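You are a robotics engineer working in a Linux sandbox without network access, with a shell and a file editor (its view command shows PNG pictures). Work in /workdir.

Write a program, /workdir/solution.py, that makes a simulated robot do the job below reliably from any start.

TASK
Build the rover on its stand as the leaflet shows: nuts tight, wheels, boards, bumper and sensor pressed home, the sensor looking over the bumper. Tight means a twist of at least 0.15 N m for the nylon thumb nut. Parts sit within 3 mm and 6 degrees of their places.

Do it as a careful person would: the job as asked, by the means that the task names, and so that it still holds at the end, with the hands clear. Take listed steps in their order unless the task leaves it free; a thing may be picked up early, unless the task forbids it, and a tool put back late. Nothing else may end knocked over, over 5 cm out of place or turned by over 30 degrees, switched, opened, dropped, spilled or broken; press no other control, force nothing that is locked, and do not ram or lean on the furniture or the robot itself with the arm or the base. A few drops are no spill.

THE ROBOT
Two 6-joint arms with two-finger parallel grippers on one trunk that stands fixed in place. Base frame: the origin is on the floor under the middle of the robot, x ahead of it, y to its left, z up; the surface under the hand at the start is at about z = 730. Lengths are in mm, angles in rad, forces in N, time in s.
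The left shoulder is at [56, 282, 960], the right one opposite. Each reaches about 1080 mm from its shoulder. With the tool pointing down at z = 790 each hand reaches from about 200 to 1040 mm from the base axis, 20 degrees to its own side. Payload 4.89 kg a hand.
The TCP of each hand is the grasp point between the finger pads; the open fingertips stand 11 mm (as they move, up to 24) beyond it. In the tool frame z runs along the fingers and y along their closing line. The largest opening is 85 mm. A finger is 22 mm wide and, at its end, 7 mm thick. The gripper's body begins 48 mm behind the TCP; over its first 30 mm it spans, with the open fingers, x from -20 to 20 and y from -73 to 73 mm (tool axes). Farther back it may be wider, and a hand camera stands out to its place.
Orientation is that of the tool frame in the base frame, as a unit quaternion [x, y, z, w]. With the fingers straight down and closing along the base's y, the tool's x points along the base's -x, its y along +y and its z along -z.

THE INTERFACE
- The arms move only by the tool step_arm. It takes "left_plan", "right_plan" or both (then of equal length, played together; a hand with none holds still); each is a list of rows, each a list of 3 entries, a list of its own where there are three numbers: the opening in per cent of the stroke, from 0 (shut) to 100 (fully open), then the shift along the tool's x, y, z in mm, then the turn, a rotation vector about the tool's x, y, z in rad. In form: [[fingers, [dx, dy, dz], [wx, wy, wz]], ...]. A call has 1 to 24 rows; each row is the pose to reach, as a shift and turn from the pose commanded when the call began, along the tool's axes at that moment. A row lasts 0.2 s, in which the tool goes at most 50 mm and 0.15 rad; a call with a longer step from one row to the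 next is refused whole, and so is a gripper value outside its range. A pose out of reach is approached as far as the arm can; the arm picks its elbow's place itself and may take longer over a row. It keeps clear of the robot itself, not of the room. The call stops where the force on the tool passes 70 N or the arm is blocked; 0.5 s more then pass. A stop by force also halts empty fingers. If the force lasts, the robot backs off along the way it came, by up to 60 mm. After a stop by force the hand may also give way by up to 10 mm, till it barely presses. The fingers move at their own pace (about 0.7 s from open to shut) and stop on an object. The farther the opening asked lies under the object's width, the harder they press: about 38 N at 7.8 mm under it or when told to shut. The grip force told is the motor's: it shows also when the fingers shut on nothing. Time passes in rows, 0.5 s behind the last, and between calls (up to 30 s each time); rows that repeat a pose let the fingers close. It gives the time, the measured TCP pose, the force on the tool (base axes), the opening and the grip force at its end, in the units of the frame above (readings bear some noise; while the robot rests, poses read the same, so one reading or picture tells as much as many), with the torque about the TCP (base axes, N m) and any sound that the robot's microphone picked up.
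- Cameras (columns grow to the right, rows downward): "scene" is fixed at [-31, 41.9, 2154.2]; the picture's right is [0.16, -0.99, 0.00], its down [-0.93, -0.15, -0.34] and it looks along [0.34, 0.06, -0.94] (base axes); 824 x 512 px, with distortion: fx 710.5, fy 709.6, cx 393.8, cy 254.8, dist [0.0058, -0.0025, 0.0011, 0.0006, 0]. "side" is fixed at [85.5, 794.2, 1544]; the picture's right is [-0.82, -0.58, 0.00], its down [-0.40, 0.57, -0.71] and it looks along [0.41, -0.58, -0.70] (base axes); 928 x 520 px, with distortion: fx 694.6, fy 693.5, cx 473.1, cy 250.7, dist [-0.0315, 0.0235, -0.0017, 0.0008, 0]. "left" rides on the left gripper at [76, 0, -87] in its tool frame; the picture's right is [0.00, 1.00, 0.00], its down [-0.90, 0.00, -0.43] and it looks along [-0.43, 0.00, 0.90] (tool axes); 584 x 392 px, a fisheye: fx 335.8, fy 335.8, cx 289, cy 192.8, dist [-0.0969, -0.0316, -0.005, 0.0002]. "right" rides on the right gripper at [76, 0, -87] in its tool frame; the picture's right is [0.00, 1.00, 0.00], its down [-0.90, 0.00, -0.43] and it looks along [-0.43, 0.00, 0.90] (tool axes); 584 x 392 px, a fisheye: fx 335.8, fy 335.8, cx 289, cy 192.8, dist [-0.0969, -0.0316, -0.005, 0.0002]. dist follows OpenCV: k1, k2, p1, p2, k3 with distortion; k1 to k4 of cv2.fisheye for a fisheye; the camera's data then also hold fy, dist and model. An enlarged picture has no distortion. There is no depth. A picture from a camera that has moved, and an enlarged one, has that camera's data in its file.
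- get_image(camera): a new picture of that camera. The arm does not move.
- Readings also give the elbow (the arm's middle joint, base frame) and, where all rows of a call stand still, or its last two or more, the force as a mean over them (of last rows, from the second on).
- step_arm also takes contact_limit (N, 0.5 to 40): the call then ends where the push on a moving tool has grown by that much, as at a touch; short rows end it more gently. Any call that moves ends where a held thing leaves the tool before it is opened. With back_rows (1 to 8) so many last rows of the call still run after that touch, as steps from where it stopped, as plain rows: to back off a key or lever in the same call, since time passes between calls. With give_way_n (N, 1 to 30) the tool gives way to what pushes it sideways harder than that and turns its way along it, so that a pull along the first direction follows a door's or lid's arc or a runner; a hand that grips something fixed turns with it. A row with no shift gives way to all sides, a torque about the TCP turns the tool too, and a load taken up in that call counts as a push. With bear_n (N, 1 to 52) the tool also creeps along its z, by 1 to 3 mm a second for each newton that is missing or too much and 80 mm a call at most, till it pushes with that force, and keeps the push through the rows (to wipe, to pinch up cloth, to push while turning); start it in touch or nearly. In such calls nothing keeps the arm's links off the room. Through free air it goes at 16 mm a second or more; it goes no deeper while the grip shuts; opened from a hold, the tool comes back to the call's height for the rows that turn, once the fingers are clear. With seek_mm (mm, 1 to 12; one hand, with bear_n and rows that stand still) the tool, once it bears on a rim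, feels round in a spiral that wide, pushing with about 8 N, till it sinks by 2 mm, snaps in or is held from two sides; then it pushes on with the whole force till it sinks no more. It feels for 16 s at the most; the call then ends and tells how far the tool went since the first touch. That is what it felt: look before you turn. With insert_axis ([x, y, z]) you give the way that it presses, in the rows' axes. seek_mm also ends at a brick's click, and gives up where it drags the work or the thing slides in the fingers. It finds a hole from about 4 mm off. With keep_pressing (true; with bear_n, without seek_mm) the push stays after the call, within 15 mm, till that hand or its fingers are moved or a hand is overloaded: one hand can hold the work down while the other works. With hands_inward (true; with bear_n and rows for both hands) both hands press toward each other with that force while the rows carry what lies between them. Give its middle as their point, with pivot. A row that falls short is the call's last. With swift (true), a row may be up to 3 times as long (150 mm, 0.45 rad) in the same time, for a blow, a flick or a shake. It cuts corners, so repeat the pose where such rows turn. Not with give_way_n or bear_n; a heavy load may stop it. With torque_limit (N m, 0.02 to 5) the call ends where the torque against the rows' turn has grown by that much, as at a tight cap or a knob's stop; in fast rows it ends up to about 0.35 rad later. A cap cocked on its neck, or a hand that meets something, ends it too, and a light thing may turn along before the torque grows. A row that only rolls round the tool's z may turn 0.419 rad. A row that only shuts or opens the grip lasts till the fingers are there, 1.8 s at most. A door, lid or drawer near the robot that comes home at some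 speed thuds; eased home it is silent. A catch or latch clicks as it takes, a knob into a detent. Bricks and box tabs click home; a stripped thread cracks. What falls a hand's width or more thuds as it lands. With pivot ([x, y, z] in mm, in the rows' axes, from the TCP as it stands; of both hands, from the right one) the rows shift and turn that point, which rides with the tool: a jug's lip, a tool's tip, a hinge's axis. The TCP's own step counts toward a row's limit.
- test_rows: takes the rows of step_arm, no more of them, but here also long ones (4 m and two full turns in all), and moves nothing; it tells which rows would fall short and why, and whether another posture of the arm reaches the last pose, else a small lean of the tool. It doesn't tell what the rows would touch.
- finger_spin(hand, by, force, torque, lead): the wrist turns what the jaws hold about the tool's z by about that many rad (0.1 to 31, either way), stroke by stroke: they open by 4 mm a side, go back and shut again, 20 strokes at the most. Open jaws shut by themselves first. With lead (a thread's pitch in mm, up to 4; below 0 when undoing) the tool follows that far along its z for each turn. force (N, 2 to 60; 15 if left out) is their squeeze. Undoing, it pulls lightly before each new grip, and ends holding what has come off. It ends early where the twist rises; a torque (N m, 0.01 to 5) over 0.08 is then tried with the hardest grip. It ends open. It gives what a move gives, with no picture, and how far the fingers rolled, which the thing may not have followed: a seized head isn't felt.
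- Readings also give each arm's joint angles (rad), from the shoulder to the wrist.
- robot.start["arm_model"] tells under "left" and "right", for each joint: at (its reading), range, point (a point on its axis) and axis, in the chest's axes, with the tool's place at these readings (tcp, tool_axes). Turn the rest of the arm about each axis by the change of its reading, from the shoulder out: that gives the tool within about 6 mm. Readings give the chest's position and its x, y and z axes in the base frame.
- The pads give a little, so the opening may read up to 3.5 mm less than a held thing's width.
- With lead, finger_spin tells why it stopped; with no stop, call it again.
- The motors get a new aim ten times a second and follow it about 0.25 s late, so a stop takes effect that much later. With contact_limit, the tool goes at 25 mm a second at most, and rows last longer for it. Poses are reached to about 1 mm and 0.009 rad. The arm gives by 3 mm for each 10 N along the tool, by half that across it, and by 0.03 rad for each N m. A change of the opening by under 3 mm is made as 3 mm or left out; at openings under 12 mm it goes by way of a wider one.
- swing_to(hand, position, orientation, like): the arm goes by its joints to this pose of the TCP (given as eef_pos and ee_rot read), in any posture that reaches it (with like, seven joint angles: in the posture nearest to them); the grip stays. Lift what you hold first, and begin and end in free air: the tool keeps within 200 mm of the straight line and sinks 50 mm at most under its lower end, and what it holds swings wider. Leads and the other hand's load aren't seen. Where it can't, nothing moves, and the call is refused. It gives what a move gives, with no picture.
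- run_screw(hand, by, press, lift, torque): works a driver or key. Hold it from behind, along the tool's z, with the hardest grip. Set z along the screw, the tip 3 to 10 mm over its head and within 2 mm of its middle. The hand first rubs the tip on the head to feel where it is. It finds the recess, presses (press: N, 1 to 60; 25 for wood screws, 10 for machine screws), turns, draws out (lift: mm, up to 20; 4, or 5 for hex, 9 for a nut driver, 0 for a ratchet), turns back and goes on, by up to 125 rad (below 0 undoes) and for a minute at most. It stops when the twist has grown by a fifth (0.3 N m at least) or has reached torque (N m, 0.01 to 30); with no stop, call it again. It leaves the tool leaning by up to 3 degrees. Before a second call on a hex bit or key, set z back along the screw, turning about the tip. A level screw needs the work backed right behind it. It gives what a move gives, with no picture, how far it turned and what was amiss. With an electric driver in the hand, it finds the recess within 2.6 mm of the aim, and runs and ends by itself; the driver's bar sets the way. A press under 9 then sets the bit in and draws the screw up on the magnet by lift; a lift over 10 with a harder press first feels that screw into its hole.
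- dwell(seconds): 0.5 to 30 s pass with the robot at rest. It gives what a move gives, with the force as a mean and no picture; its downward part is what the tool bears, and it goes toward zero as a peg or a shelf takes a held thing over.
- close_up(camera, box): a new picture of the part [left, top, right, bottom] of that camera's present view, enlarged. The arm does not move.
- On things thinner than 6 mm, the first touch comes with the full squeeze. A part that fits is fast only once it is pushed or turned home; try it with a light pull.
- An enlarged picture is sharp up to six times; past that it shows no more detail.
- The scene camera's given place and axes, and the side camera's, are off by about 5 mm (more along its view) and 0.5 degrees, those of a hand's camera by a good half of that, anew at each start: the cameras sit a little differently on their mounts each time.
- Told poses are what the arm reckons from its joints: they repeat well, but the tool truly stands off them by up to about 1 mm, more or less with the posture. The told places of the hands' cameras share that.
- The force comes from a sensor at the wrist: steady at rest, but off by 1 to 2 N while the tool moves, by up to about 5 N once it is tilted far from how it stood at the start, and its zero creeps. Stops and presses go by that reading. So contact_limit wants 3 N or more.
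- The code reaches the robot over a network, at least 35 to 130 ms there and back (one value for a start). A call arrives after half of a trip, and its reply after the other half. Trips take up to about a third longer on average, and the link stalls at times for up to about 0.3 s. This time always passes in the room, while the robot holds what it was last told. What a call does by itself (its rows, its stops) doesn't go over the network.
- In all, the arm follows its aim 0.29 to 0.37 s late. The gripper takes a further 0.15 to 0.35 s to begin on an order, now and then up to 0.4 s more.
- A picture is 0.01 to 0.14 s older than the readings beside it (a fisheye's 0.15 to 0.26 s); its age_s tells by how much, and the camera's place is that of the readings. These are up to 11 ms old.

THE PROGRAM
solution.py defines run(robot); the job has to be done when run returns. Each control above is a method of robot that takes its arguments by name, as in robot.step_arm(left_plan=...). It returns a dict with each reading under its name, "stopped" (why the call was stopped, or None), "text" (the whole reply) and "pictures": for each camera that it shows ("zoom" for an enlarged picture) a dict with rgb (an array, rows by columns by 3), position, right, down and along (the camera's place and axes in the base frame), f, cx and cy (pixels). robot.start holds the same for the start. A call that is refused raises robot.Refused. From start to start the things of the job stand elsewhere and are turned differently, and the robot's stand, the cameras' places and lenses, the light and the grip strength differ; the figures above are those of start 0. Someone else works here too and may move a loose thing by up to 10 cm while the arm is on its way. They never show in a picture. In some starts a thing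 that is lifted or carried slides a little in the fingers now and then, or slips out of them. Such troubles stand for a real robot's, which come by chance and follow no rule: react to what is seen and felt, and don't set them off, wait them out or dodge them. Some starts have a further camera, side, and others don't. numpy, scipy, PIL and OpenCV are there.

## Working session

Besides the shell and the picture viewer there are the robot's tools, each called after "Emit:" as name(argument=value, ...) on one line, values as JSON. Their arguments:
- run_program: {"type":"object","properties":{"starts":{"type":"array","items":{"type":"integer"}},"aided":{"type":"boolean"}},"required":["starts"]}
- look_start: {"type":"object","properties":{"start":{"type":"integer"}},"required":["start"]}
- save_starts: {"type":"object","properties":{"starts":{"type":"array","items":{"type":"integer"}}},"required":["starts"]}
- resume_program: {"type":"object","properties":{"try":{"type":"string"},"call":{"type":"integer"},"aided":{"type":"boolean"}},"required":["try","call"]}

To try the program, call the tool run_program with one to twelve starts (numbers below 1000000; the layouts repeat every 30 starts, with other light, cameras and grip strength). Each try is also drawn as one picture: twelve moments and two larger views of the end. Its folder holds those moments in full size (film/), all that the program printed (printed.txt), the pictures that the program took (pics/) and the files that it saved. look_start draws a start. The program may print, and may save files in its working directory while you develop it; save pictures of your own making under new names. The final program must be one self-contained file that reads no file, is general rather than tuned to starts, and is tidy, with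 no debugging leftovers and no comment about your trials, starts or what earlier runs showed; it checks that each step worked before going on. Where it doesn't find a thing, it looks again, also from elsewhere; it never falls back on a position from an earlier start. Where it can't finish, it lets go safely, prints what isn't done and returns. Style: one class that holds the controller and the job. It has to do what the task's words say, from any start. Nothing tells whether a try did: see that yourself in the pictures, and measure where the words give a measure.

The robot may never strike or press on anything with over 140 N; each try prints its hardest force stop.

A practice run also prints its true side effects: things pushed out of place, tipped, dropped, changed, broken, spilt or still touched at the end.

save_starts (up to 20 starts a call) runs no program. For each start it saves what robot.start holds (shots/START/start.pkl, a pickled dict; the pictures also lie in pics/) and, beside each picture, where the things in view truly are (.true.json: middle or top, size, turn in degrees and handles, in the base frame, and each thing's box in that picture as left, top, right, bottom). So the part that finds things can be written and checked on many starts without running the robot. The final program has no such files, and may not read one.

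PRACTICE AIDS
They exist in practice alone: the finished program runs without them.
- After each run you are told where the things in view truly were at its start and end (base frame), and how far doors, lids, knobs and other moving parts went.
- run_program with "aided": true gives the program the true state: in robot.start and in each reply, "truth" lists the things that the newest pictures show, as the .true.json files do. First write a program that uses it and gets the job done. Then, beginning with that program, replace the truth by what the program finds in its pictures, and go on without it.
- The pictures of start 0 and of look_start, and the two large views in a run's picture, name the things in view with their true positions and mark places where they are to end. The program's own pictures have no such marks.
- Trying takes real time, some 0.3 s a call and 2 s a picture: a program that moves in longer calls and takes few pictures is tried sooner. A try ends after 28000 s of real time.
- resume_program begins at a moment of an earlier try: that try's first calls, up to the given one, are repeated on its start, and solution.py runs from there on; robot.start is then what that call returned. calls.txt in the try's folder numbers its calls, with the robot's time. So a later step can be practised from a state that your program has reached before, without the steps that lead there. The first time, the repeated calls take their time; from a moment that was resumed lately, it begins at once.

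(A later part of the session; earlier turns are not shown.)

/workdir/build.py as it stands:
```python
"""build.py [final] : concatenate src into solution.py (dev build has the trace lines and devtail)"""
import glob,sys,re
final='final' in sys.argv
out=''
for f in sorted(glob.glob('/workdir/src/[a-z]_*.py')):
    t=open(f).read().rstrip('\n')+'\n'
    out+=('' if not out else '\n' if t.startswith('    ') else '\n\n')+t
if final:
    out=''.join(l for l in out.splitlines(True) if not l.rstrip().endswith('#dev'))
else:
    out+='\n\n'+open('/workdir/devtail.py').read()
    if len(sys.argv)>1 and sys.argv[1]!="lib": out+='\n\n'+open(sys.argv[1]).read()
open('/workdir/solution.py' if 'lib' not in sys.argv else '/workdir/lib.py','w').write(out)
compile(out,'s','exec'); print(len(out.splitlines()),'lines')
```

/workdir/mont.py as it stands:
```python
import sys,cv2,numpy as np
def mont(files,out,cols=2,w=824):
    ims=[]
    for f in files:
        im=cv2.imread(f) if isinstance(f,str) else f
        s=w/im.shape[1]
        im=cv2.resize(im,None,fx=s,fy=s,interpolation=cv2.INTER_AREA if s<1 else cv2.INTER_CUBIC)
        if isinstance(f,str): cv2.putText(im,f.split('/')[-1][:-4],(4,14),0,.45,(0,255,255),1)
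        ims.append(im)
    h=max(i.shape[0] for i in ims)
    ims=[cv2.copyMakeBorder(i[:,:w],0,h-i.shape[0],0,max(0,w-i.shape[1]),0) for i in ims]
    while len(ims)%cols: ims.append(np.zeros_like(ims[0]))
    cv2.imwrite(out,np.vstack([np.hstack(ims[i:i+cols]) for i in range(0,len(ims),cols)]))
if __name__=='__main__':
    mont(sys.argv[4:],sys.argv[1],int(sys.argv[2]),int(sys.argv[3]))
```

```bash
cd /workdir && cat src/k_*.py
```

```text
    # ------------------------------------------------------------ picking up and putting down

    def pick(self, plan):
        """Take a thing as planned, after a last look from just above it."""
        hand, thing, name = plan.hand, plan.thing, plan.thing.part.name
        trace("PLAN", name, hand.side, "cost", plan.cost, "w", plan.width, "rooms", plan.room, plan.end_room, "spot" if plan.spot else "pass" if plan.then else "shift", plan.end[:3, 3], "z", (plan.start @ plan.grasp)[:3, 2], (plan.end @ plan.grasp)[:3, 2], "tip", place(plan.grasp, (0, 0, fingertip(plan.width))))  #dev
        thing.pose = plan.start
        grasp = thing.pose @ plan.grasp
        up = way_up(grasp)
        hand.fingers = min(100.0, 100 * (plan.width + 2 * (LEAST_GAP + plan.room - 1)) / STROKE)
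        self.failures.append((hand.side, grasp))
        self.travel(hand, shifted(grasp, HOVER * up))
        self.settle(hand)
        hand.idle_force = np.array(self.told[hand.side + "_ft_force"])
        view = self.look(hand, middle_of(thing), thing.part.body.radius + 15)
        self.refit(thing, [view] + thing.views)
        thing.pose = untwisted(thing.part, thing.pose, plan.start)
        share = edge_share(thing.part.body, thing.pose, [view], self.bodies(but=thing))
        trace("hover", name, thing.match, share, show(plan.start, thing.pose))  #dev
        if share < 0.7 * SEEN or np.any(apart(thing.pose, plan.start) > np.array([4, 8])):
            raise Trouble(f"the {name} isn't where it was")
        self.take(plan)
        self.failures.pop()
        self.forget(thing)
        if lowest(thing.part, thing.pose) > self.chassis.pose[2, 3] - 3 and thing.part not in (BATTERY, DECK):
            self.try_weight(plan, up)
        self.move(hand, shifted(hand.aim, HOVER * up))

    def take(self, plan):
        """Go in round a thing and close the fingers on it."""
        hand, thing, middle = plan.hand, plan.thing, plan.thing.part.body.middle
        self.move(hand, self.aimed(hand, thing.pose @ plan.grasp), stride=5, contact_limit=8)
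        if apart(self.tool(hand), thing.pose @ plan.grasp)[0] > 4:
            raise Trouble(f"the arm doesn't reach the {thing.part.name}")
        self.set_fingers(hand, 0)
        trace("gripped", self.opening(hand), plan.width, self.told[hand.side + "_grip_force"], self.told[hand.side + "_ft_force"])  #dev
        if not -4.5 < self.opening(hand) - plan.width < 2.5:
            self.set_fingers(hand, max(plan.width, self.opening(hand)) + 2 * LEAST_GAP)
            raise Trouble(f"the fingers didn't close on the {thing.part.name}")
        hand.load, hand.width, hand.grip = thing, self.opening(hand), inverse(self.tool(hand)) @ thing.pose
        hand.grip[1, 3] += place(inverse(plan.grasp), middle)[1] - place(hand.grip, middle)[1]

    def try_weight(self, plan, up):
        """Lift a thing a little off the rover; if the rover comes with it, it is fast in a place and stays there."""
        hand, thing, start = plan.hand, plan.thing, plan.hand.aim
        self.move(hand, shifted(start, 6 * up))
        self.settle(hand)
        trace("weight", hand.idle_force - self.told[hand.side + "_ft_force"])  #dev
        if hand.idle_force[2] - self.told[hand.side + "_ft_force"][2] > 1.8:
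            self.move(hand, start)
            self.release(hand, plan.room)
            for spot in itertools.chain(*self.steps):
                if spot.part is thing.part and not spot.thing and spot.host.thing and apart(goal_of(spot), thing.pose)[0] < 9:
                    thing.fitted, spot.thing, spot.done = True, thing, spot.part is not NUT
            raise Trouble(f"the {thing.part.name} is fast on the rover")

    def hand_over(self, giver, plan):
        """Pass the held thing to the other hand, in mid-air."""
        taker, thing, body = plan.hand, plan.thing, plan.thing.part.body
        self.travel(giver, plan.start @ inverse(giver.grip))
        seen = self.sight_load(giver, self.look_at_load(giver))
        thing.pose = self.tool(giver) @ giver.grip
        held, wanted = (inverse(giver.grip), giver.width), (plan.grasp, plan.width)
        if not seen or apart(thing.pose, plan.start)[0] > 25 or not clear_of(*wanted, *held, 0):
            raise Trouble(f"the {thing.part.name} can't be handed over as it is held")
        taker.fingers = min(100.0, 100 * (plan.width + 2 * LEAST_GAP + 1) / STROKE)
        self.travel(taker, thing.pose @ plan.grasp @ frame(-STAND_OFF * EZ), alone=False)
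        try:
            self.move(taker, thing.pose @ plan.grasp @ frame(-HOVER * EZ))
            self.settle(taker)
            view = self.look(taker, middle_of(thing), body.radius + 15)
            pose = fit(body, thing.pose, [view], (3, 2, 1.5, 1, 0.7), spread=HANDED)
            trace("offered", edge_share(body, pose, [view]), show(thing.pose, pose))  #dev
            if not self.holds(giver):
                raise Trouble(f"the {thing.part.name} slipped out of the fingers")
            thing.pose = untwisted(thing.part, pose, thing.pose)
            self.take(plan)
            giver.load = None
            self.set_fingers(giver, giver.width + 2 * LEAST_GAP + 1)
        finally:
            empty = giver if taker.load else taker
            self.move(empty, empty.aim @ frame(-20 * EZ), empty.aim @ frame(-STAND_OFF * EZ))

    def aimed(self, hand, target, share=0.5):
        """What to command so that the tool, which stands a little off its aim, comes to this pose."""
        return nudged(target, share * step_between(self.tool(hand), hand.aim))

    def look_at_load(self, hand):
        self.settle(hand)
        body = hand.load.part.body
        return self.look(hand, place(self.tool(hand) @ hand.grip, body.middle), body.radius + 15)

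    def sight_load(self, hand, view):
        """Find how the held thing sits in the fingers, where it may have slid; gives whether it shows there."""
        if not self.holds(hand):
            raise Trouble("the load slipped out of the fingers")
        part, tool, pads = hand.load.part, view.tool, frame((0, 0, fingertip(hand.width) - 6))
        expected, tries = tool @ hand.grip, []
        slides = sorted(itertools.product((-4, 0, 4), (0, 4, 9), (-20, 0, 20)), key=np.linalg.norm)
        for spread, (x, z, degrees) in [(HELD_FAST, (0, 0, 0))] + [(HELD_LOOSELY, slide) for slide in slides]:
            guess = tool @ pads @ frame((x, 0, z), turn(EY, degrees)) @ inverse(pads) @ hand.grip
            pose = fit(part.body, guess, [view], (2.5, 1.5, 1, 0.7, 0.5, 0.4), (), spread, axes=tool[:3, :3])
            pose = untwisted(part, pose, expected)
            doubt = 0.03 * bool(tries) + np.sum(apart(expected, pose) / np.array([80, 300]))
            tries.append((edge_share(part.body, pose, [view]) - doubt, -len(tries), pose))
            if len(tries) > 1 and max(tries)[0] > 0.7:
                break
        pose = max(tries)[2]
        trace("load", max(tries)[0], -max(tries)[1], len(tries), show(hand.grip, inverse(tool) @ pose))  #dev
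        hand.grip = inverse(tool) @ pose
        return max(tries)[0] > 0.8 * SEEN

    def release(self, hand, room):
        """Let go of the held thing where it is."""
        thing, hand.load = hand.load, None
        thing.pose, thing.views = self.tool(hand) @ hand.grip, []
        self.things.append(thing)
        self.set_fingers(hand, hand.width + 2 + 2 * (LEAST_GAP + max(room, 1) - 1))

    def withdraw(self, hand):
        """Take the hand out from among things: back along the way it pushed, if it did, and up."""
        if hand.way_in is not None:
            self.move(hand, shifted(hand.aim, -20 * hand.way_in))
            hand.way_in = None
        self.move(hand, shifted(hand.aim, HOVER * way_up(hand.aim)))

    def set_down(self, hand, end, room):
        """Put the held thing on the mat at this pose, or as near as the fingers can come."""
        thing = hand.load
        self.travel(hand, shifted(end, HOVER * EZ) @ inverse(hand.grip))
        seen = self.sight_load(hand, self.look_at_load(hand))
        tool = end @ inverse(hand.grip)
        self.move(hand, shifted(tool, HOVER * EZ))
        if not self.glide(hand, shifted(tool, 6 * EZ), 5, contact_limit=6):
            self.feel(hand, -8 * EZ, 4)
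        if levelled(thing.part, end)[1] > 5:
            self.tumbled.add(thing.part.name)
        self.release(hand, room)
        if not seen:
            self.forget(thing)
            self.lose(thing.part, middle_of(thing))
        self.withdraw(hand)

    def put_away(self, hand):
        """Put the held thing down on a free spot, whichever way it can rest in the present hold."""
        part = hand.load.part
        ends = self.resting_poses(hand.load, part.rests + [DOWN @ hand.grip[:3, :3]])
        for above in (0, 5, 12, 25):
            tools = frame(above * EZ) @ ends @ inverse(hand.grip)
            costs, rooms = strain(hand.side, self.relief(), tools, np.full(len(ends), hand.width))
            if np.isfinite(costs).any():
                best = np.argmin(costs + [levelled(part, end)[1] / 3 for end in ends])
                return self.set_down(hand, ends[best], rooms[best])
        raise Trouble(f"there is no place to put the {part.name} down")

    # ------------------------------------------------------------ fitting parts

    def feel(self, hand, shift, force):
        """Go slowly till the hand meets something; gives whether it did."""
        stopped = self.glide(hand, shifted(hand.aim, shift), 1.6, contact_limit=force)
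        return bool(stopped)

    def press(self, hand, way, force, seconds=1.6, **options):
        """Bear on what the hand meets along this direction."""
        self.play(hand, [hand.aim] * round(5 * seconds), bear_n=force, insert_axis=(way @ hand.aim[:3, :3]).tolist(),
                  **options)

    def press_home(self, hand, way, forces):
        """Press harder and harder till something snaps or the hand slides on; then take the push off."""
        start = self.tool(hand)[:3, 3]
        for force in forces:
            self.press(hand, way, max(3.0, force - hand.idle_force @ way))
            trace("pressed", force, self.heard, (self.tool(hand)[:3, 3] - start) @ way, self.told[hand.side + "_ft_force"] - hand.idle_force)  #dev
            if "snap" in self.heard or (self.tool(hand)[:3, 3] - start) @ way > 8:
                break
        here = self.tool(hand)
        hand.aim = shifted(here, GIVE * force * (way + (way @ here[:3, 2]) * here[:3, 2]))
        self.play(hand, [here] * 2)

    def hold_down(self, hand):
        """Bear on the battery with shut fingers, so that the stand doesn't slide under a push from the side."""
        tips = self.chassis.pose @ frame((0, 0, BATTERY.body.high[2] + fingertip(0)), turn(EZ, 180) @ DOWN)
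        hand.fingers = 0.0
        self.travel(hand, shifted(tips, 50 * EZ), alone=False)
        self.move(hand, shifted(tips, 8 * EZ))
        self.press(hand, -EZ, 35, 2, keep_pressing=True)
        hand.way_in = -EZ
        trace("holding", show(self.tool(hand), tips), self.told[hand.side + "_ft_force"])  #dev

    def tool_for(self, hand, spot, way_round, short):
        """The tool's pose at which the held thing stands this far short of its place."""
        return shifted(goal_of(spot) @ way_round, -short * push_of(spot)) @ inverse(hand.grip)

    def line_up(self, hand, spot, way_round):
        """Bring the held thing, by sight, to just short of its place."""
        body = spot.part.body
        for short in (spot.depth + 5, spot.depth + 1.5):
            self.settle(hand)
            middle = (place(self.tool(hand) @ hand.grip, body.middle) + place(goal_of(spot), body.middle)) / 2
            view = self.look(hand, middle, max(55, body.radius + 25))
            seen = self.sight_load(hand, view)
            self.sight_rover([view], spot.host.thing, [(body, view.tool @ hand.grip)])
            trace("off", show(self.tool(hand), self.tool_for(hand, spot, way_round, 0)))  #dev
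            if not seen or not self.has_room(hand, self.tool_for(hand, spot, way_round, spot.early + 2)):
                raise Trouble(f"the {spot.part.name} has slid too far in the fingers")
            hand.idle_force = np.array(self.told[hand.side + "_ft_force"])
            self.move(hand, self.aimed(hand, self.tool_for(hand, spot, way_round, short), 1))
            hand.way_in = push_of(spot)

    def enter(self, hand, spot, way_round):
        """Lead the lined-up thing past the rim of its place; gives whether it went in."""
        def short():
            return (self.tool_for(hand, spot, way_round, 0)[:3, 3] - self.tool(hand)[:3, 3]) @ push

        push = push_of(spot)
        self.feel(hand, push * (spot.depth + 3), 3.5 if spot.early else 5)
        trace("in", short(), show(self.tool(hand), self.tool_for(hand, spot, way_round, 0)), self.told[hand.side + "_ft_force"] - hand.idle_force)  #dev
        for force, options in ((7, {}), (7, {}), (12, {"seek_mm": 2})):
            if short() > spot.entered and not self.heard:
                self.press(hand, push, max(3.0, force - hand.idle_force @ push), **options)
                trace("sought", force, short(), show(self.tool(hand), self.tool_for(hand, spot, way_round, 0)), self.told[hand.side + "_ft_force"] - hand.idle_force)  #dev
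        return short() <= spot.entered + 0.5 or "snap" in self.heard

    def poke(self, hand, spot):
        """Press a part home with the tips of the shut fingers."""
        push, body = push_of(spot), spot.part.body
        aside = 3.0 if spot.part is BUMPER else 0.0
        top = 100 * (1 - cast(body, np.array([aside, 0, 100]), np.array([[aside, 0, 0]]))[0][0])
        tips = surface(finger_prisms(0), 1) @ hand.aim[:3, :3].T
        foremost = tips[tips @ push > np.max(tips @ push) - 0.3].mean(0)
        touch = frame(place(goal_of(spot), (aside, 0, top)) - foremost, hand.aim[:3, :3])
        self.move(hand, shifted(hand.aim, -push * max(0, 25 + (hand.aim[:3, 3] - touch[:3, 3]) @ push)))
        self.set_fingers(hand, 0)
        self.move(hand, shifted(touch, -25 * push))
        self.settle(hand)
        self.move(hand, self.aimed(hand, shifted(touch, -push * (spot.depth + 3)), 1))
        hand.way_in = push
        self.feel(hand, push * (spot.depth + 5), 5)
        trace("poke", show(self.tool(hand), touch))  #dev
        self.press_home(hand, push, (28, 36))
        self.withdraw(hand)

    def seated(self, hand, thing, spot, slack=0.0):
        """Whether the thing is seen in its place, or within `slack` mm more of it; if not at once, from closer by."""
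        part, views = thing.part, []
        for toward in (None, (-0.3, 0.4, 1), (-0.3, -0.4, 1)):
            middle = place(goal_of(spot), part.body.middle)
            if toward:
                self.go_to_see(hand, middle, toward - 0.5 * push_of(spot) * [1, 1, 0], 230)
            self.settle(hand)
            views.append(self.look(hand, middle, max(55, part.body.radius + 25)))
            self.sight_rover(views[-1:], spot.host.thing)
            goal = untwisted(part, min(goal_of(spot) @ part.turns, key=lambda pose: apart(pose, thing.pose)[1]), thing.pose)
            others = self.bodies(but=thing)
            poses = [fit(part.body, start, views, (2, 1.5, 1, 0.7, 0.5), others, spread)
                     for start, spread in ((goal, IN_PLACE), (goal, ROUGHLY), (thing.pose, ROUGHLY))]
            shares = [edge_share(part.body, pose, views, others) for pose in poses] + np.array([0.06, 0, 0])
            thing.pose = untwisted(part, poses[shares.argmax()], goal)
            trace("check", part.name, shares, show(goal, thing.pose))  #dev
            if shares.max() > SEEN and np.all(apart(goal, thing.pose) < np.array([2.2 + slack, 4 + slack])):
                thing.pose = thing.pose if slack else goal
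                return True
        if shares.max() < SEEN:
            self.forget(thing)
            self.lose(part, middle)
        return False

    def insert(self, plan):
        """Put the held thing into its place, make it fast there, and see that it is."""
        hand, thing, spot, push = plan.hand, plan.thing, plan.spot, push_of(plan.spot)
        way_round = inverse(goal_of(spot)) @ shifted(plan.end, spot.early * push)
        self.travel(hand, self.tool_for(hand, spot, way_round, spot.depth + 20))
        if spot.part is WHEEL:
            self.hold_down(self.other(hand))
        self.heard = ""
        self.failures.append((hand.side, plan.end @ plan.grasp))
        for _ in range(3):
            self.line_up(hand, spot, way_round)
            if self.enter(hand, spot, way_round):
                break
            self.move(hand, self.tool_for(hand, spot, way_round, spot.depth + 12))
        else:
            raise Trouble(f"the {spot.part.name} doesn't go in")
        self.press_home(hand, push, (18, 23, 28) if spot.snaps and not spot.early else (3,) if spot.early else (8,))
        self.release(hand, plan.end_room)
        hand.way_in = None
        self.withdraw(hand)
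        for _ in range(2):
            if spot.snaps and "snap" not in self.heard and self.seated(hand, thing, spot, spot.depth):
                self.travel(hand, shifted(self.tool_for(hand, spot, way_round, spot.early), HOVER * EZ), alone=False)
                self.poke(hand, spot)
        if spot.part is WHEEL:
            self.withdraw(self.other(hand))
        if "snap" in self.heard or spot.part is NUT:
            thing.pose = goal_of(spot) @ way_round
        elif spot.snaps or not self.seated(hand, thing, spot):
            raise Trouble(f"the {spot.part.name} isn't home")
        self.failures.pop()
        thing.fitted, spot.thing, spot.done = True, thing, spot.part is not NUT

    # ------------------------------------------------------------ tightening the nuts

    def unfit(self, spot):
        spot.thing.fitted, spot.thing, spot.done = False, None, False

    def nut_height(self, hand, spot):
        """How far the nut on this stud is seen to stand above the deck."""
        self.settle(hand)
        view = self.look(hand, place(goal_of(spot), NUT.body.middle), 55)
        self.sight_rover([view], spot.host.thing)
        poses = [fit(NUT.body, shifted(goal_of(spot), height * EZ), [view], (1.5, 1, 0.7, 0.5), spread=ON_STUD)
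                 for height in range(0, 9, 2)]
        shares = [edge_share(NUT.body, pose, [view]) for pose in poses]
        trace("nut", np.array(shares), np.array([p[2, 3] - goal_of(spot)[2, 3] for p in poses]))  #dev
        height = poses[np.argmax(shares)][2, 3] - goal_of(spot)[2, 3]
        if max(shares) < 0.7 * SEEN or height < -2:
            self.tumbled.add(NUT.name)
            self.unfit(spot)
            raise Trouble("the nut doesn't sit properly on its stud")
        spot.thing.pose = shifted(goal_of(spot), height * EZ)
        return height

    def stroke(self, hand, spot):
        """The longest turn of the fingers round a nut that touches nothing: where it starts, and how far it goes."""
        tools = np.array([frame(place(goal_of(spot), (0, 0, NUT_GRIP)), turn(EZ, a) @ DOWN) for a in range(0, 360, 5)])
        tools = tools[np.argsort(-posture(hand.side, tools).roll)]
        free = strain(hand.side, self.relief(but=spot.thing), tools, np.full(len(tools), NUT_WIDTH))[0] < 0.4
        runs = [list(run) for clear, run in itertools.groupby(range(len(tools)), free.__getitem__) if clear]
        if not runs:
            raise Trouble("there is no room to turn the nut")
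        run = max(runs, key=len)[:20]
        return tools[run[0], :3, :3], np.radians(5 * (len(run) - 1))

    def twist(self, hand, by, firm):
        """One stroke on the nut between the open fingers, and back; gives whether it met resistance, and the twist."""
        def rolled(angles):
            return [start @ frame((0, 0, NUT_PITCH * a / (2 * np.pi)), turn(EZ, np.degrees(a))) for a in angles]

        start, idle, twist = hand.aim, self.told[hand.side + "_moment"], 0.0
        hand.fingers, pace, limit = (0.0, 0.055, 0.13) if firm else (100 * (NUT_WIDTH - 4.5) / STROKE, 0.2, 0.1)
        stopped = self.play(hand, [start] + rolled(np.arange(pace, by, pace)[:23]), torque_limit=limit)
        turned = step_between(start, hand.aim)[3:] @ start[:3, 2]
        while firm and stopped and twist < NUT_TORQUE and turned + 0.04 < by:
            turned += 0.04
            self.play(hand, rolled([turned] * 3))
            twist = np.subtract(idle, self.told[hand.side + "_moment"]) @ start[:3, 2]
            trace("twist", turned, twist, self.opening(hand), self.told[hand.side + "_grip_force"], self.told[hand.side + "_ft_force"])  #dev
        gripped = abs(self.opening(hand) - NUT_WIDTH) < 3
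        hand.fingers = 100 * (NUT_WIDTH + 2 * LEAST_GAP + 1) / STROKE
        self.play(hand, [hand.aim] * 3 + rolled(np.linspace(turned, 0, 7)[1:]))
        if not gripped:
            raise Trouble("the fingers didn't close on the nut")
        return bool(stopped), twist

    def tighten(self, spot):
        """Run a nut down its stud with a light grip, then tighten it slowly with a firm one."""
        def fingers_at(height):
            return frame(place(goal_of(spot), (0, 0, NUT_GRIP + height)), axes)

        hand = self.nearer_hand(goal_of(spot)[:3, 3])
        axes, by = self.stroke(hand, spot)
        hand.fingers = 100 * (NUT_WIDTH + 2 * LEAST_GAP + 1) / STROKE
        self.travel(hand, fingers_at(HOVER))
        heights, resists = [], False
        while len(heights) < 4 or heights[-1] < heights[-4] - 0.7:
            heights.append(self.nut_height(hand, spot))
            self.move(hand, self.aimed(hand, fingers_at(max(0, heights[-1] - 0.5))), stride=5, contact_limit=8)
            for _ in range(5):
                resists, twist = self.twist(hand, by, resists or heights[-1] < 1.5)
                if twist >= NUT_TORQUE:
                    if self.nut_height(hand, spot) > 1.5:
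                        raise Trouble("the nut jams on its stud")
                    spot.done = True
                    return self.withdraw(hand)
        if heights[-1] > 4:
            self.unfit(spot)
        raise Trouble("the nut doesn't come tight")
```

```bash
cd /workdir && cat devtail.py xdrop.py x6.py x5.py; cat sv.py; cat t9.py
```

```text
# dev only
import pickle, os, time, sys, traceback
np.set_printoptions(precision=2, suppress=True, linewidth=220)
DEV = Record(b=None, calls=0, n=0, quiet=False, file=None, t0=time.time(), drop=None, rows=None)
def trace(*a):
    line = f"[{DEV.calls} {DEV.b.told['time_s'] if DEV.b else 0:.0f}] " + " ".join(f"{x:.2f}" if isinstance(x, (float, np.floating)) else str(x) for x in a)
    if DEV.file is None: DEV.file = open('trace.txt', 'a') if DEV.b and DEV.b.robot else sys.stdout
    DEV.file.write(line + "\n"); DEV.file.flush()
def show(a, b): return step_between(a, b) * [1, 1, 1, 57.3, 57.3, 57.3]
PARTS = {p.name: p for p in LOOSE + [CHASSIS]}
class Pick(pickle.Pickler):
    def persistent_id(s, o):
        if isinstance(o, Record) and hasattr(o, 'body') and hasattr(o, 'holds'): return 'p' + o.name
class Unpick(pickle.Unpickler):
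    def persistent_load(s, i): return PARTS[i[1:]]
class Counting:
    def __init__(s, robot): s.robot, s.start, s.Refused = robot, robot.start, robot.Refused
    def __getattr__(s, name):
        def call(**k):
            DEV.calls += 1
            r = getattr(s.robot, name)(**k)
            if name in ('finger_spin',) or r.get('heard', 'snap') != 'snap':
                trace(name, {a: v for a, v in k.items() if 'plan' not in a}, {a: v for a, v in r.items() if not any(x in a for x in ('pictures', 'text', 'eef_pos', 'ee_rot', 'joint', 'elbow', 'chest', 'time_s', 'ft_force', 'moment', 'opening', 'grip_force', 'mean force')) and v})
            return r
        return call
def checkpoint(b, tag):
    state = {k: v for k, v in b.__dict__.items() if k not in ('robot', 'maps', 'told', 'locate', 'survey', 'take_stock')}
    state['told'] = {k: v for k, v in b.told.items() if k != 'pictures'}; state['calls'] = DEV.calls; state['n'] = DEV.n
    os.makedirs('ck', exist_ok=True)
    with open(f'ck/{DEV.calls:04d}.pkl', 'wb') as f: Pick(f).dump(state)
    trace('CHECKPOINT', tag, 'cpu', round(time.process_time()), 'wall', round(time.time() - DEV.t0))
def restore(robot, path):
    b = RoverBuilder.__new__(RoverBuilder); b.robot = Counting(robot) if robot else None; b.maps = {}
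    b.__dict__.update(Unpick(open(path, 'rb')).load()); DEV.calls = b.calls; DEV.n = b.n; DEV.b = b
    return b
def fresh(robot):
    DEV.b = RoverBuilder(Counting(robot)); return DEV.b
_look = RoverBuilder.look
def look(self, hand, point, half):
    v = _look(self, hand, point, half); DEV.n += 1; os.makedirs('views', exist_ok=True); v.n = DEV.calls
    d = {k: x for k, x in v.__dict__.items() if k not in ('smooth', 'shades', 'own', 'rgb')}
    d.update(own2=[(self.opening(h), self.tool(h)) for h in self.hands.values()], jpg=cv2.imencode('.jpg', v.rgb, [1, 97, cv2.IMWRITE_JPEG_SAMPLING_FACTOR, cv2.IMWRITE_JPEG_SAMPLING_FACTOR_444])[1], opening=self.opening(hand), side=hand.side, things=self.things, load=hand.load, grip=hand.grip, bench=self.bench, why=sys._getframe(1).f_code.co_name)
    with open(f'views/{DEV.calls:04d}.pkl', 'wb') as f: Pick(f).dump(d)
    return v
RoverBuilder.look = look
def load_view(path):
    v = Record(**Unpick(open(path, 'rb')).load()); v.rgb = cv2.imdecode(v.jpg, 1); v.smooth = cv2.GaussianBlur(v.rgb, (0, 0), 0.8).astype(np.float32)
    v.own = [(gripper(round(o)), t) for o, t in getattr(v, 'own2', [(v.opening, v.tool)])]; v.shades = shade_of(v); return v
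def guarded(f):
    try: f()
    except Exception: print(traceback.format_exc()[-900:])
def run(robot):
    guarded(fresh(robot).build)
def resume(robot, path, edit=None):
    b = restore(robot, '/workdir/runs/' + path)
    if edit: edit(b)
    b.locate = b.survey = b.take_stock = lambda: None
    guarded(b.build)
_restore = restore
def restore(robot, path):
    b = _restore(robot, path)
    for s in itertools.chain(*b.steps):
        if not hasattr(s, 'done'): s.done = s.thing is not None
    for k, v in dict(failures=[]).items(): b.__dict__.setdefault(k, v)
    return b
# dev: drop parts on purpose near the end of carries
DROP = Record(p=0.4, most=7, made=0, rng=None, only=None, seen={})
_pick, _play, _ask = RoverBuilder.pick, RoverBuilder.play, RoverBuilder.ask
def pick(self, plan):
    DEV.drop = None
    _pick(self, plan)
    name = plan.thing.part.name
    if DROP.rng is None: DROP.rng = np.random.default_rng(int(abs(self.bench[0, 3]) * 1000) + DEV.calls)
    p = DROP.p * {'motor': .45, 'wheel': .35, 'nut': .8}.get(name, 1.3)
    if plan.spot and DROP.made < DROP.most and DROP.seen.get(name, 0) < 1 and DROP.rng.random() < p and (not DROP.only or name in DROP.only):
        DEV.drop = (plan.end @ plan.grasp)[:2, 3], DROP.rng.uniform(8, 90)
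def play(self, hand, poses, **options):
    if DEV.drop is not None and hand.load:
        near = np.flatnonzero(np.linalg.norm(np.array(poses)[:, :2, 3] - DEV.drop[0], axis=1) < DEV.drop[1])
        if len(near) and not options:
            DEV.rows, DEV.drop = (near[0], min(100., 100 * (hand.width + 25) / STROKE)), None
            thing, hand.load = hand.load, None
            DROP.made += 1; DROP.seen[thing.part.name] = DROP.seen.get(thing.part.name, 0) + 1
            _play(self, hand, poses); hand.fingers = DEV.rows[1]; DEV.rows = None; self.ask("dwell", seconds=1.5)
            point = place(self.tool(hand) @ hand.grip, thing.part.body.middle)
            trace("INJECTED", thing.part.name, point, "from rover", place(inverse(self.chassis.pose), place(poses[near[0]] @ hand.grip, thing.part.body.middle)))
            self.lose(thing.part, point)
            raise Trouble(f"injected drop of the {thing.part.name}")
    return _play(self, hand, poses, **options)
def ask(self, control, **k):
    if DEV.rows is not None:
        for key in k:
            if key.endswith('_plan'):
                for row in k[key][DEV.rows[0]:]: row[0] = DEV.rows[1]
    return _ask(self, control, **k)
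RoverBuilder.pick, RoverBuilder.play, RoverBuilder.ask = pick, play, ask
# dev: drop parts on purpose near the end of carries
DROP = Record(p=0.4, most=7, made=0, rng=None, only=None, seen={})
_pick, _play, _ask = RoverBuilder.pick, RoverBuilder.play, RoverBuilder.ask
def pick(self, plan):
    DEV.drop = None
    _pick(self, plan)
    name = plan.thing.part.name
    if DROP.rng is None: DROP.rng = np.random.default_rng(int(abs(self.bench[0, 3]) * 1000) + DEV.calls)
    p = DROP.p * {'motor': .45, 'wheel': .35, 'nut': .8}.get(name, 1.3)
    if plan.spot and DROP.made < DROP.most and DROP.seen.get(name, 0) < 1 and DROP.rng.random() < p and (not DROP.only or name in DROP.only):
        DEV.drop = (plan.end @ plan.grasp)[:2, 3], DROP.rng.uniform(8, 90)
def play(self, hand, poses, **options):
    if DEV.drop is not None and hand.load:
        near = np.flatnonzero(np.linalg.norm(np.array(poses)[:, :2, 3] - DEV.drop[0], axis=1) < DEV.drop[1])
        if len(near) and not options:
            DEV.rows, DEV.drop = (near[0], min(100., 100 * (hand.width + 25) / STROKE)), None
            thing, hand.load = hand.load, None
            DROP.made += 1; DROP.seen[thing.part.name] = DROP.seen.get(thing.part.name, 0) + 1
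            _play(self, hand, poses); hand.fingers = DEV.rows[1]; DEV.rows = None; self.ask("dwell", seconds=1.5)
            point = place(self.tool(hand) @ hand.grip, thing.part.body.middle)
            trace("INJECTED", thing.part.name, point, "from rover", place(inverse(self.chassis.pose), place(poses[near[0]] @ hand.grip, thing.part.body.middle)))
            self.lose(thing.part, point)
            raise Trouble(f"injected drop of the {thing.part.name}")
    return _play(self, hand, poses, **options)
def ask(self, control, **k):
    if DEV.rows is not None:
        for key in k:
            if key.endswith('_plan'):
                for row in k[key][DEV.rows[0]:]: row[0] = DEV.rows[1]
    return _ask(self, control, **k)
RoverBuilder.pick, RoverBuilder.play, RoverBuilder.ask = pick, play, ask
DROP.p, DROP.only = 0.55, ('controller', 'receiver', 'motor driver', 'servo', 'sensor', 'bumper')
# dev: drop parts on purpose near the end of carries
DROP = Record(p=0.4, most=7, made=0, rng=None, only=None, seen={})
_pick, _play, _ask = RoverBuilder.pick, RoverBuilder.play, RoverBuilder.ask
def pick(self, plan):
    DEV.drop = None
    _pick(self, plan)
    name = plan.thing.part.name
    if DROP.rng is None: DROP.rng = np.random.default_rng(int(abs(self.bench[0, 3]) * 1000) + DEV.calls)
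    p = DROP.p * {'motor': .45, 'wheel': .35, 'nut': .8}.get(name, 1.3)
    if plan.spot and DROP.made < DROP.most and DROP.seen.get(name, 0) < 1 and DROP.rng.random() < p and (not DROP.only or name in DROP.only):
        DEV.drop = (plan.end @ plan.grasp)[:2, 3], DROP.rng.uniform(8, 90)
def play(self, hand, poses, **options):
    if DEV.drop is not None and hand.load:
        near = np.flatnonzero(np.linalg.norm(np.array(poses)[:, :2, 3] - DEV.drop[0], axis=1) < DEV.drop[1])
        if len(near) and not options:
            DEV.rows, DEV.drop = (near[0], min(100., 100 * (hand.width + 25) / STROKE)), None
            thing, hand.load = hand.load, None
            DROP.made += 1; DROP.seen[thing.part.name] = DROP.seen.get(thing.part.name, 0) + 1
            _play(self, hand, poses); hand.fingers = DEV.rows[1]; DEV.rows = None; self.ask("dwell", seconds=1.5)
            point = place(self.tool(hand) @ hand.grip, thing.part.body.middle)
            trace("INJECTED", thing.part.name, point, "from rover", place(inverse(self.chassis.pose), place(poses[near[0]] @ hand.grip, thing.part.body.middle)))
            self.lose(thing.part, point)
            raise Trouble(f"injected drop of the {thing.part.name}")
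    return _play(self, hand, poses, **options)
def ask(self, control, **k):
    if DEV.rows is not None:
        for key in k:
            if key.endswith('_plan'):
                for row in k[key][DEV.rows[0]:]: row[0] = DEV.rows[1]
    return _ask(self, control, **k)
RoverBuilder.pick, RoverBuilder.play, RoverBuilder.ask = pick, play, ask
DROP.p = 0.0
def edit(b):
    b.steps = b.steps[:5]
def run(robot): resume(robot, '019_start20/ck/0432.pkl', edit)
"""sv.py run call[,call..] [cols] [size]: overlay of the things known at the NEXT view (or same with 's') on stored views"""
import sys,glob,os
exec(open('/workdir/lib.py').read())
from mont import mont
def overlay(v,items,g=1.4,s=1.0,col=(0,255,255)):
    im=cv2.resize((255*(v.rgb[:,:,::-1]/255.)**(1/g)).astype(np.uint8),None,fx=s,fy=s,interpolation=cv2.INTER_CUBIC)
    for b,p in items:
        i=seen_edges(b,p,v,[(bb,pp) for bb,pp in items if bb is not b or pp is not p])
        for q in project(v,place(p,b.points[i])): cv2.circle(im,tuple(int(x) for x in ((q+.5)*s-.5)*16),int(16*max(1,s*.7)),col,-1,cv2.LINE_AA,4)
    return im
def rundir(r): return sorted(glob.glob(f'/workdir/runs/{r}*'))[0]
if __name__=='__main__':
    d=rundir(sys.argv[1]); files=sorted(glob.glob(d+'/views/*.pkl')); ns=[int(os.path.basename(f)[:4]) for f in files]
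    ims=[]; size=int(sys.argv[4]) if len(sys.argv)>4 else 584
    want=[]
    for a in sys.argv[2].split(','):
        mode=a.lstrip('0123456789-'); a=a[:len(a)-len(mode)]
        lo,hi=(map(int,a.split('-')) if '-' in a else (int(a),int(a)))
        want+=[(n,mode) for n in ns if lo<=n<=hi]
    for n,mode in want:
        k=ns.index(n); v=load_view(files[k]); w=v
        if 'n' in mode and k+1<len(files): w=load_view(files[k+1])
        if 'c' in mode: w=Record(things=Unpick(open([f for f in sorted(glob.glob(d+'/ck/*')) if int(f[-8:-4])>=n][0],'rb')).load()['things'],load=None)
        items=[] if 'r' in mode else [(t.part.body,t.pose) for t in w.things]+([(w.load.part.body,v.tool@w.grip)] if w.load and v.load else [])
        im=overlay(v,items,s=max(1,size/584)); cv2.putText(im,f'{n} {v.why} {v.side}',(4,16),0,.6,(0,0,255),2); ims.append(im)
    mont(ims,'/workdir/v/a.png',min(len(ims),int(sys.argv[3]) if len(sys.argv)>3 else 3),size)
exec(open('/workdir/lib.py').read())
import glob
for p in LOOSE:
    t=time.time(); print(p.name, len(grasps(p).costs), round(time.time()-t,1))
def showplan(p):
    if not np.isfinite(p.cost): print('inf'); return
    print(p.hand.side,'cost',round(p.cost,2),'w',p.width,'rooms',p.room,p.end_room,'spot' if p.spot else 'pass' if p.then else 'shift',p.end[:3,3],'z',(p.start@p.grasp)[:3,2],(p.end@p.grasp)[:3,2],'tip',place(p.grasp,(0,0,fingertip(p.width))))
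    if p.then: q=p.then; print('   then',q.hand.side,q.width,'z',(q.start@q.grasp)[:3,2],(q.end@q.grasp)[:3,2],'tip',place(q.grasp,(0,0,fingertip(q.width))))
for ck,part in (('019_start22/ck/0630',DRIVER),('019_start21/ck/1408',BUMPER),('019_start21/ck/0873',RECEIVER),('019_start21/ck/1016',DRIVER),('019_start23/ck/0188',MOTOR),('019_start21/ck/1247',SERVO),('019_start21/ck/1330',SENSOR)):
    b=restore(None,f'/workdir/runs/{ck}.pkl')
    spots=[s for s in itertools.chain(*b.steps) if s.part is part and not s.thing]
    t=time.time(); print(ck,part.name); showplan(b.plan(b.loose(part),spots)); print('   ',round(time.time()-t,1),'s')
```

```bash
cd /workdir && ls runs | tail -30 && ls runs/025_start30/ck runs/025_start31/ck | tr '\n' ' ' && cat runs/024*/printed.txt | cut -c1-150 && cat runs/019*/printed.txt | cut -c1-150
```

```text
010_start15
011_start1
011_start12
012_start12
013_start12
014_start12
015_start12
016_start12
017_start12
018_start16
018_start17
018_start18
018_start19
019_start20
019_start21
019_start22
019_start23
020_start20
021_start20
022_start20
023_start24
023_start25
023_start26
023_start27
024_start20
025_start28
025_start29
025_start30
025_start31
026_start20
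runs/025_start30/ck: 0077.pkl 0102.pkl 0134.pkl 0157.pkl 0182.pkl 0207.pkl 0228.pkl 0256.pkl 0285.pkl 0315.pkl 0347.pkl 0379.pkl 0404.pkl 0432.pkl 0535.pkl 0563.pkl 0664.pkl 0676.pkl 0679.pkl 0682.pkl 0700.pkl 0703.pkl 0707.pkl 0727.pkl 0730.pkl 0733.pkl 0762.pkl 0775.pkl 0778.pkl 0781.pkl 0811.pkl 0823.pkl 0826.pkl 0830.pkl 0856.pkl 0886.pkl 0903.pkl 0906.pkl 0916.pkl 0926.pkl 0929.pkl 0938.pkl 0941.pkl 0950.pkl 0953.pkl 0962.pkl 0965.pkl 0974.pkl 0977.pkl 0986.pkl 0989.pkl 0998.pkl 1001.pkl 1010.pkl 1013.pkl 1022.pkl 1025.pkl 1034.pkl 1037.pkl 1046.pkl 1049.pkl 1058.pkl 1061.pkl 1070.pkl 1073.pkl  runs/025_start31/ck: 0077.pkl 0101.pkl 0132.pkl 0159.pkl 0177.pkl 0202.pkl 0226.pkl 0252.pkl 0277.pkl 0307.pkl 0339.pkl 0370.pkl 0401.pkl 0426.pkl 0455.pkl 0557.pkl 0586.pkl 0672.pkl 0702.pkl 0714.pkl 0717.pkl 0720.pkl 0784.pkl 0796.pkl 0840.pkl 0852.pkl 0855.pkl 0859.pkl 0868.pkl 0871.pkl 0874.pkl 0899.pkl 0929.pkl 0932.pkl 0934.pkl 0940.pkl 0975.pkl 0997.pkl 1000.pkl 1009.pkl 1030.pkl 1047.pkl 1074.pkl 1087.pkl 1090.pkl 1094.pkl 1127.pkl 1141.pkl 1171.pkl 1183.pkl 1192.pkl 1195.pkl 1198.pkl 1226.pkl 1238.pkl 1290.pkl 1299.pkl 1308.pkl 1317.pkl 1320.pkl 1329.pkl 1332.pkl 1341.pkl 1344.pkl 1353.pkl 1356.pkl 1365.pkl 1368.pkl 1377.pkl 1380.pkl 1389.pkl 1392.pkl 1401.pkl 1404.pkl Trouble: the nut doesn't sit properly on its stud
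Trouble: the nut has been moved
The rover is built.
Trouble: the nut doesn't come tight
Trouble: the nut has been moved
Trouble: the nut has been moved
Trouble: the nut has been moved
Trouble: the nut has been moved
Trouble: what looked like the nut is something else
Trouble: the nut has been moved
Trouble: the nut has been moved
Trouble: what looked like the nut is something else
Trouble: the nut has been moved
Trouble: the nut has been moved
Stopped: too much has gone wrong
Not done: nut, nut, controller, receiver, motor driver, servo, sensor, bumper
Trouble: injected drop of the motor
Trouble: the motor isn't where it was
Trouble: the motor has been moved
Trouble: injected drop of the deck
Trouble: the rover isn't where it was
Trouble: the nut has been moved
Trouble: injected drop of the nut
Trouble: injected drop of the receiver
Trouble: the receiver has been moved
Trouble: the receiver has been moved
Trouble: injected drop of the motor driver
Trouble: injected drop of the servo
Trouble: the servo has been moved
Trouble: the servo has been moved
Trouble: the servo has been moved
Trouble: the servo has been moved
Trouble: injected drop of the sensor
Trouble: the bumper has been moved
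Trouble: the bumper has been moved
Trouble: the bumper has been moved
Trouble: the bumper has been moved
Trouble: the bumper has been moved
Trouble: the bumper has been moved
Trouble: the fingers didn't close on the bumper
Trouble: the bumper has been moved
Trouble: the bumper has been moved
Trouble: the bumper has been moved
Trouble: the bumper has been moved
Stopped: too much has gone wrong
Not done: bumper
Trouble: the battery isn't where it was
Trouble: the battery has been moved
Trouble: injected drop of the controller
Trouble: injected drop of the motor driver
Trouble: there is no way to hold the motor driver
Trouble: there is no way to hold the motor driver
Trouble: there is no way to hold the motor driver
Trouble: there is no way to hold the motor driver
Trouble: there is no way to hold the motor driver
Trouble: there is no way to hold the motor driver
Trouble: there is no way to hold the motor driver
Trouble: there is no way to hold the motor driver
Trouble: there is no way to hold the motor driver
Trouble: there is no way to hold the motor driver
Stopped: too much has gone wrong
Not done: motor driver, servo, sensor, bumper
Trouble: injected drop of the battery
Trouble: the fingers didn't close on the motor
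Trouble: the fingers didn't close on the motor
Trouble: the fingers didn't close on the motor
Trouble: the fingers didn't close on the motor
Trouble: the fingers didn't close on the motor
Trouble: the fingers didn't close on the motor
Trouble: the fingers didn't close on the motor
Trouble: the fingers didn't close on the motor
Trouble: the fingers didn't close on the motor
Trouble: the fingers didn't close on the motor
Trouble: the fingers didn't close on the motor
Stopped: too much has gone wrong
Not done: motor, motor, motor, wheel, wheel, wheel, wheel, deck, nut, nut, controller, receiver, motor driver, servo, sensor, bumper
```

```bash
cd /workdir && grep -v CHECKPOINT runs/025_start30/trace.txt | tail -40 | cut -c1-220 | head -24; python3 build.py lib; ls runs/025_start30/views | tail -50 | tr '\n' ' '
```

```text
[879 1814] off [ -0.32   0.41 -12.93   0.39   0.4   -0.08]
[881 1817] in 6.93 [-0.12 -0.59 -6.93  0.03  0.08 -0.12] [-0.6  0.2  0.4]
[882 1820] sought 7 1.53 [-0.12 -0.39 -1.53 -0.31 -0.37 -0.4 ] [-0.2 -1.9  6.2]
[883 1822] pressed 18 snap 1.10 [-2.8 -3.1 18. ]
[895 1839] reconsider servo [0.58 0.29 0.47 0.47 0.58 0.47 0.58] [100. -12.  61.  61. 100.  61. 100.] [ 0.13  0.03  0.05 -0.02  0.01  0.77] tilt 0.00
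[895 1839] PLAN servo right cost 0.30 w 12.00 rooms 4.00 4.00 spot [545.29  92.17 799.53] z [-0.  0. -1.] [-0.  0. -1.] tip [-0.   0.  15.5]
[898 1845] hover servo 0.60 0.83 [-0.11 -0.02 -0.    0.   -0.   -0.04]
[900 1850] gripped 12.00 12.00 30.80 [0.0, 0.4, 0.6]
[902 1851] step_arm {} {'heard': 'thud'}
[903 1858] INJECTED servo [545.19  91.94 850.33] from rover [22.77 30.79 68.68]
[903 1858] TROUBLE injected drop of the servo 
[916 1885] found servo 0.70 [550.63   4.52 747.42] up [-0. -1. -0.]
[926 1915] reconsider servo [0.65 0.12 0.35 0.23 0.22 0.19 0.65 0.41 0.66] [ 84. -53.  16. -17. -17. -28.  84.  26.  86.] [-0.03 -1.15 -0.   -0.   -0.    1.29] tilt 90.00
[926 1915] TROUBLE there is no way to hold the servo 
[938 1951] reconsider servo [0.62 0.13 0.35 0.2  0.22 0.21 0.62 0.49 0.62] [ 78. -51.  18. -20. -19. -23.  77.  45.  76.] [-0.02  0.12 -0.6  -0.74  0.97 -0.84] tilt 91.21
[938 1951] TROUBLE there is no way to hold the servo 
[950 1985] reconsider servo [0.64 0.13 0.35 0.25 0.24 0.21 0.65 0.63 0.38] [ 82. -61.  15.  -8. -18. -23.  84.  80.   2.] [ 0.1   0.2  -1.4   0.08  0.25  0.05] tilt 91.35
[950 1985] TROUBLE there is no way to hold the servo 
[962 2019] reconsider servo [0.66 0.14 0.36 0.26 0.21 0.19 0.66 0.39 0.64] [ 87. -60.  20.  -6. -26. -27.  87.   4.  83.] [-0.21 -0.04 -1.11 -0.18 -0.02 -0.11] tilt 91.46
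[962 2019] TROUBLE there is no way to hold the servo 
[974 2054] reconsider servo [0.62 0.13 0.33 0.3  0.16 0.22 0.61 0.44 0.6 ] [ 76. -63.  12.   1. -68. -22.  74.  34.  72.] [ 0.13  0.11 -1.62 -0.09 -0.43 -0.35] tilt 91.19
[974 2054] TROUBLE there is no way to hold the servo 
[986 2087] reconsider servo [0.62 0.13 0.35 0.21 0.19 0.21 0.62 0.43 0.62] [ 77. -60.  17. -16. -26. -21.  76.  30.  77.] [-0.13 -0.26 -0.99  0.43  0.95  0.17] tilt 91.61
[986 2087] TROUBLE there is no way to hold the servo 
2281 lines
0879.pkl 0889.pkl 0892.pkl 0895.pkl 0898.pkl 0910.pkl 0913.pkl 0916.pkl 0920.pkl 0923.pkl 0926.pkl 0932.pkl 0935.pkl 0938.pkl 0944.pkl 0947.pkl 0950.pkl 0956.pkl 0959.pkl 0962.pkl 0968.pkl 0971.pkl 0974.pkl 0980.pkl 0983.pkl 0986.pkl 0992.pkl 0995.pkl 0998.pkl 1004.pkl 1007.pkl 1010.pkl 1016.pkl 1019.pkl 1022.pkl 1028.pkl 1031.pkl 1034.pkl 1040.pkl 1043.pkl 1046.pkl 1052.pkl 1055.pkl 1058.pkl 1064.pkl 1067.pkl 1070.pkl 1076.pkl 1079.pkl 1082.pkl 
```

```bash
cd /workdir && python3 sv.py 025_start30 916r,926 2 700 && cp v/a.png v/b.png && python3 sv.py 025_start31 1310-1317r 2 700; cat runs/023*/printed.txt | cut -c1-150
```

```text
Trouble: injected drop of the battery
Trouble: injected drop of the motor
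Trouble: injected drop of the wheel
Trouble: injected drop of the deck
Trouble: injected drop of the nut
Trouble: the nut doesn't come tight
Trouble: the nut doesn't come tight
Trouble: the nut doesn't come tight
Trouble: the nut doesn't come tight
Trouble: the nut doesn't come tight
Trouble: the nut doesn't come tight
Trouble: the nut doesn't come tight
Trouble: the nut doesn't come tight
Trouble: the nut doesn't come tight
Trouble: the nut doesn't come tight
Trouble: the nut doesn't come tight
Trouble: the nut doesn't come tight
Trouble: the nut doesn't come tight
Trouble: the nut doesn't come tight
Stopped: too much has gone wrong
Not done: nut, nut, controller, receiver, motor driver, servo, sensor, bumper
Trouble: injected drop of the battery
Trouble: injected drop of the motor
Trouble: injected drop of the wheel
Trouble: injected drop of the deck
Trouble: the nut doesn't come tight
Trouble: the nut doesn't come tight
Trouble: the nut doesn't come tight
Trouble: the nut doesn't come tight
Trouble: the nut doesn't come tight
Trouble: the nut doesn't come tight
Trouble: the nut doesn't come tight
Trouble: the nut doesn't come tight
Trouble: the nut doesn't come tight
Trouble: the nut doesn't come tight
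Trouble: the nut doesn't come tight
Trouble: the nut doesn't come tight
Trouble: the nut doesn't come tight
Trouble: the nut doesn't come tight
Trouble: the nut doesn't come tight
Stopped: too much has gone wrong
Not done: nut, nut, controller, receiver, motor driver, servo, sensor, bumper
Trouble: injected drop of the battery
Trouble: injected drop of the nut
Trouble: the nut doesn't come tight
Trouble: the nut doesn't come tight
Trouble: the nut doesn't come tight
Trouble: the nut doesn't come tight
Trouble: the nut doesn't come tight
Trouble: the nut doesn't come tight
Trouble: the nut doesn't come tight
Trouble: the nut doesn't come tight
Trouble: the nut doesn't come tight
Trouble: the nut doesn't come tight
Trouble: the nut doesn't come tight
Trouble: the nut doesn't come tight
Trouble: the nut doesn't come tight
Trouble: the nut doesn't come tight
Stopped: too much has gone wrong
Not done: nut, nut, controller, receiver, motor driver, servo, sensor, bumper
Trouble: injected drop of the wheel
Trouble: injected drop of the deck
Trouble: the nut doesn't come tight
Trouble: the nut doesn't come tight
Trouble: the nut doesn't come tight
Trouble: the nut doesn't come tight
Trouble: the nut doesn't come tight
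Trouble: the nut doesn't come tight
Trouble: the nut doesn't come tight
Trouble: the nut doesn't come tight
Trouble: the nut doesn't come tight
Trouble: the nut doesn't come tight
Trouble: the nut doesn't come tight
Trouble: the nut doesn't come tight
Trouble: the nut doesn't come tight
Trouble: the nut doesn't come tight
Trouble: the nut doesn't come tight
Stopped: too much has gone wrong
Not done: nut, nut, controller, receiver, motor driver, servo, sensor, bumper
```

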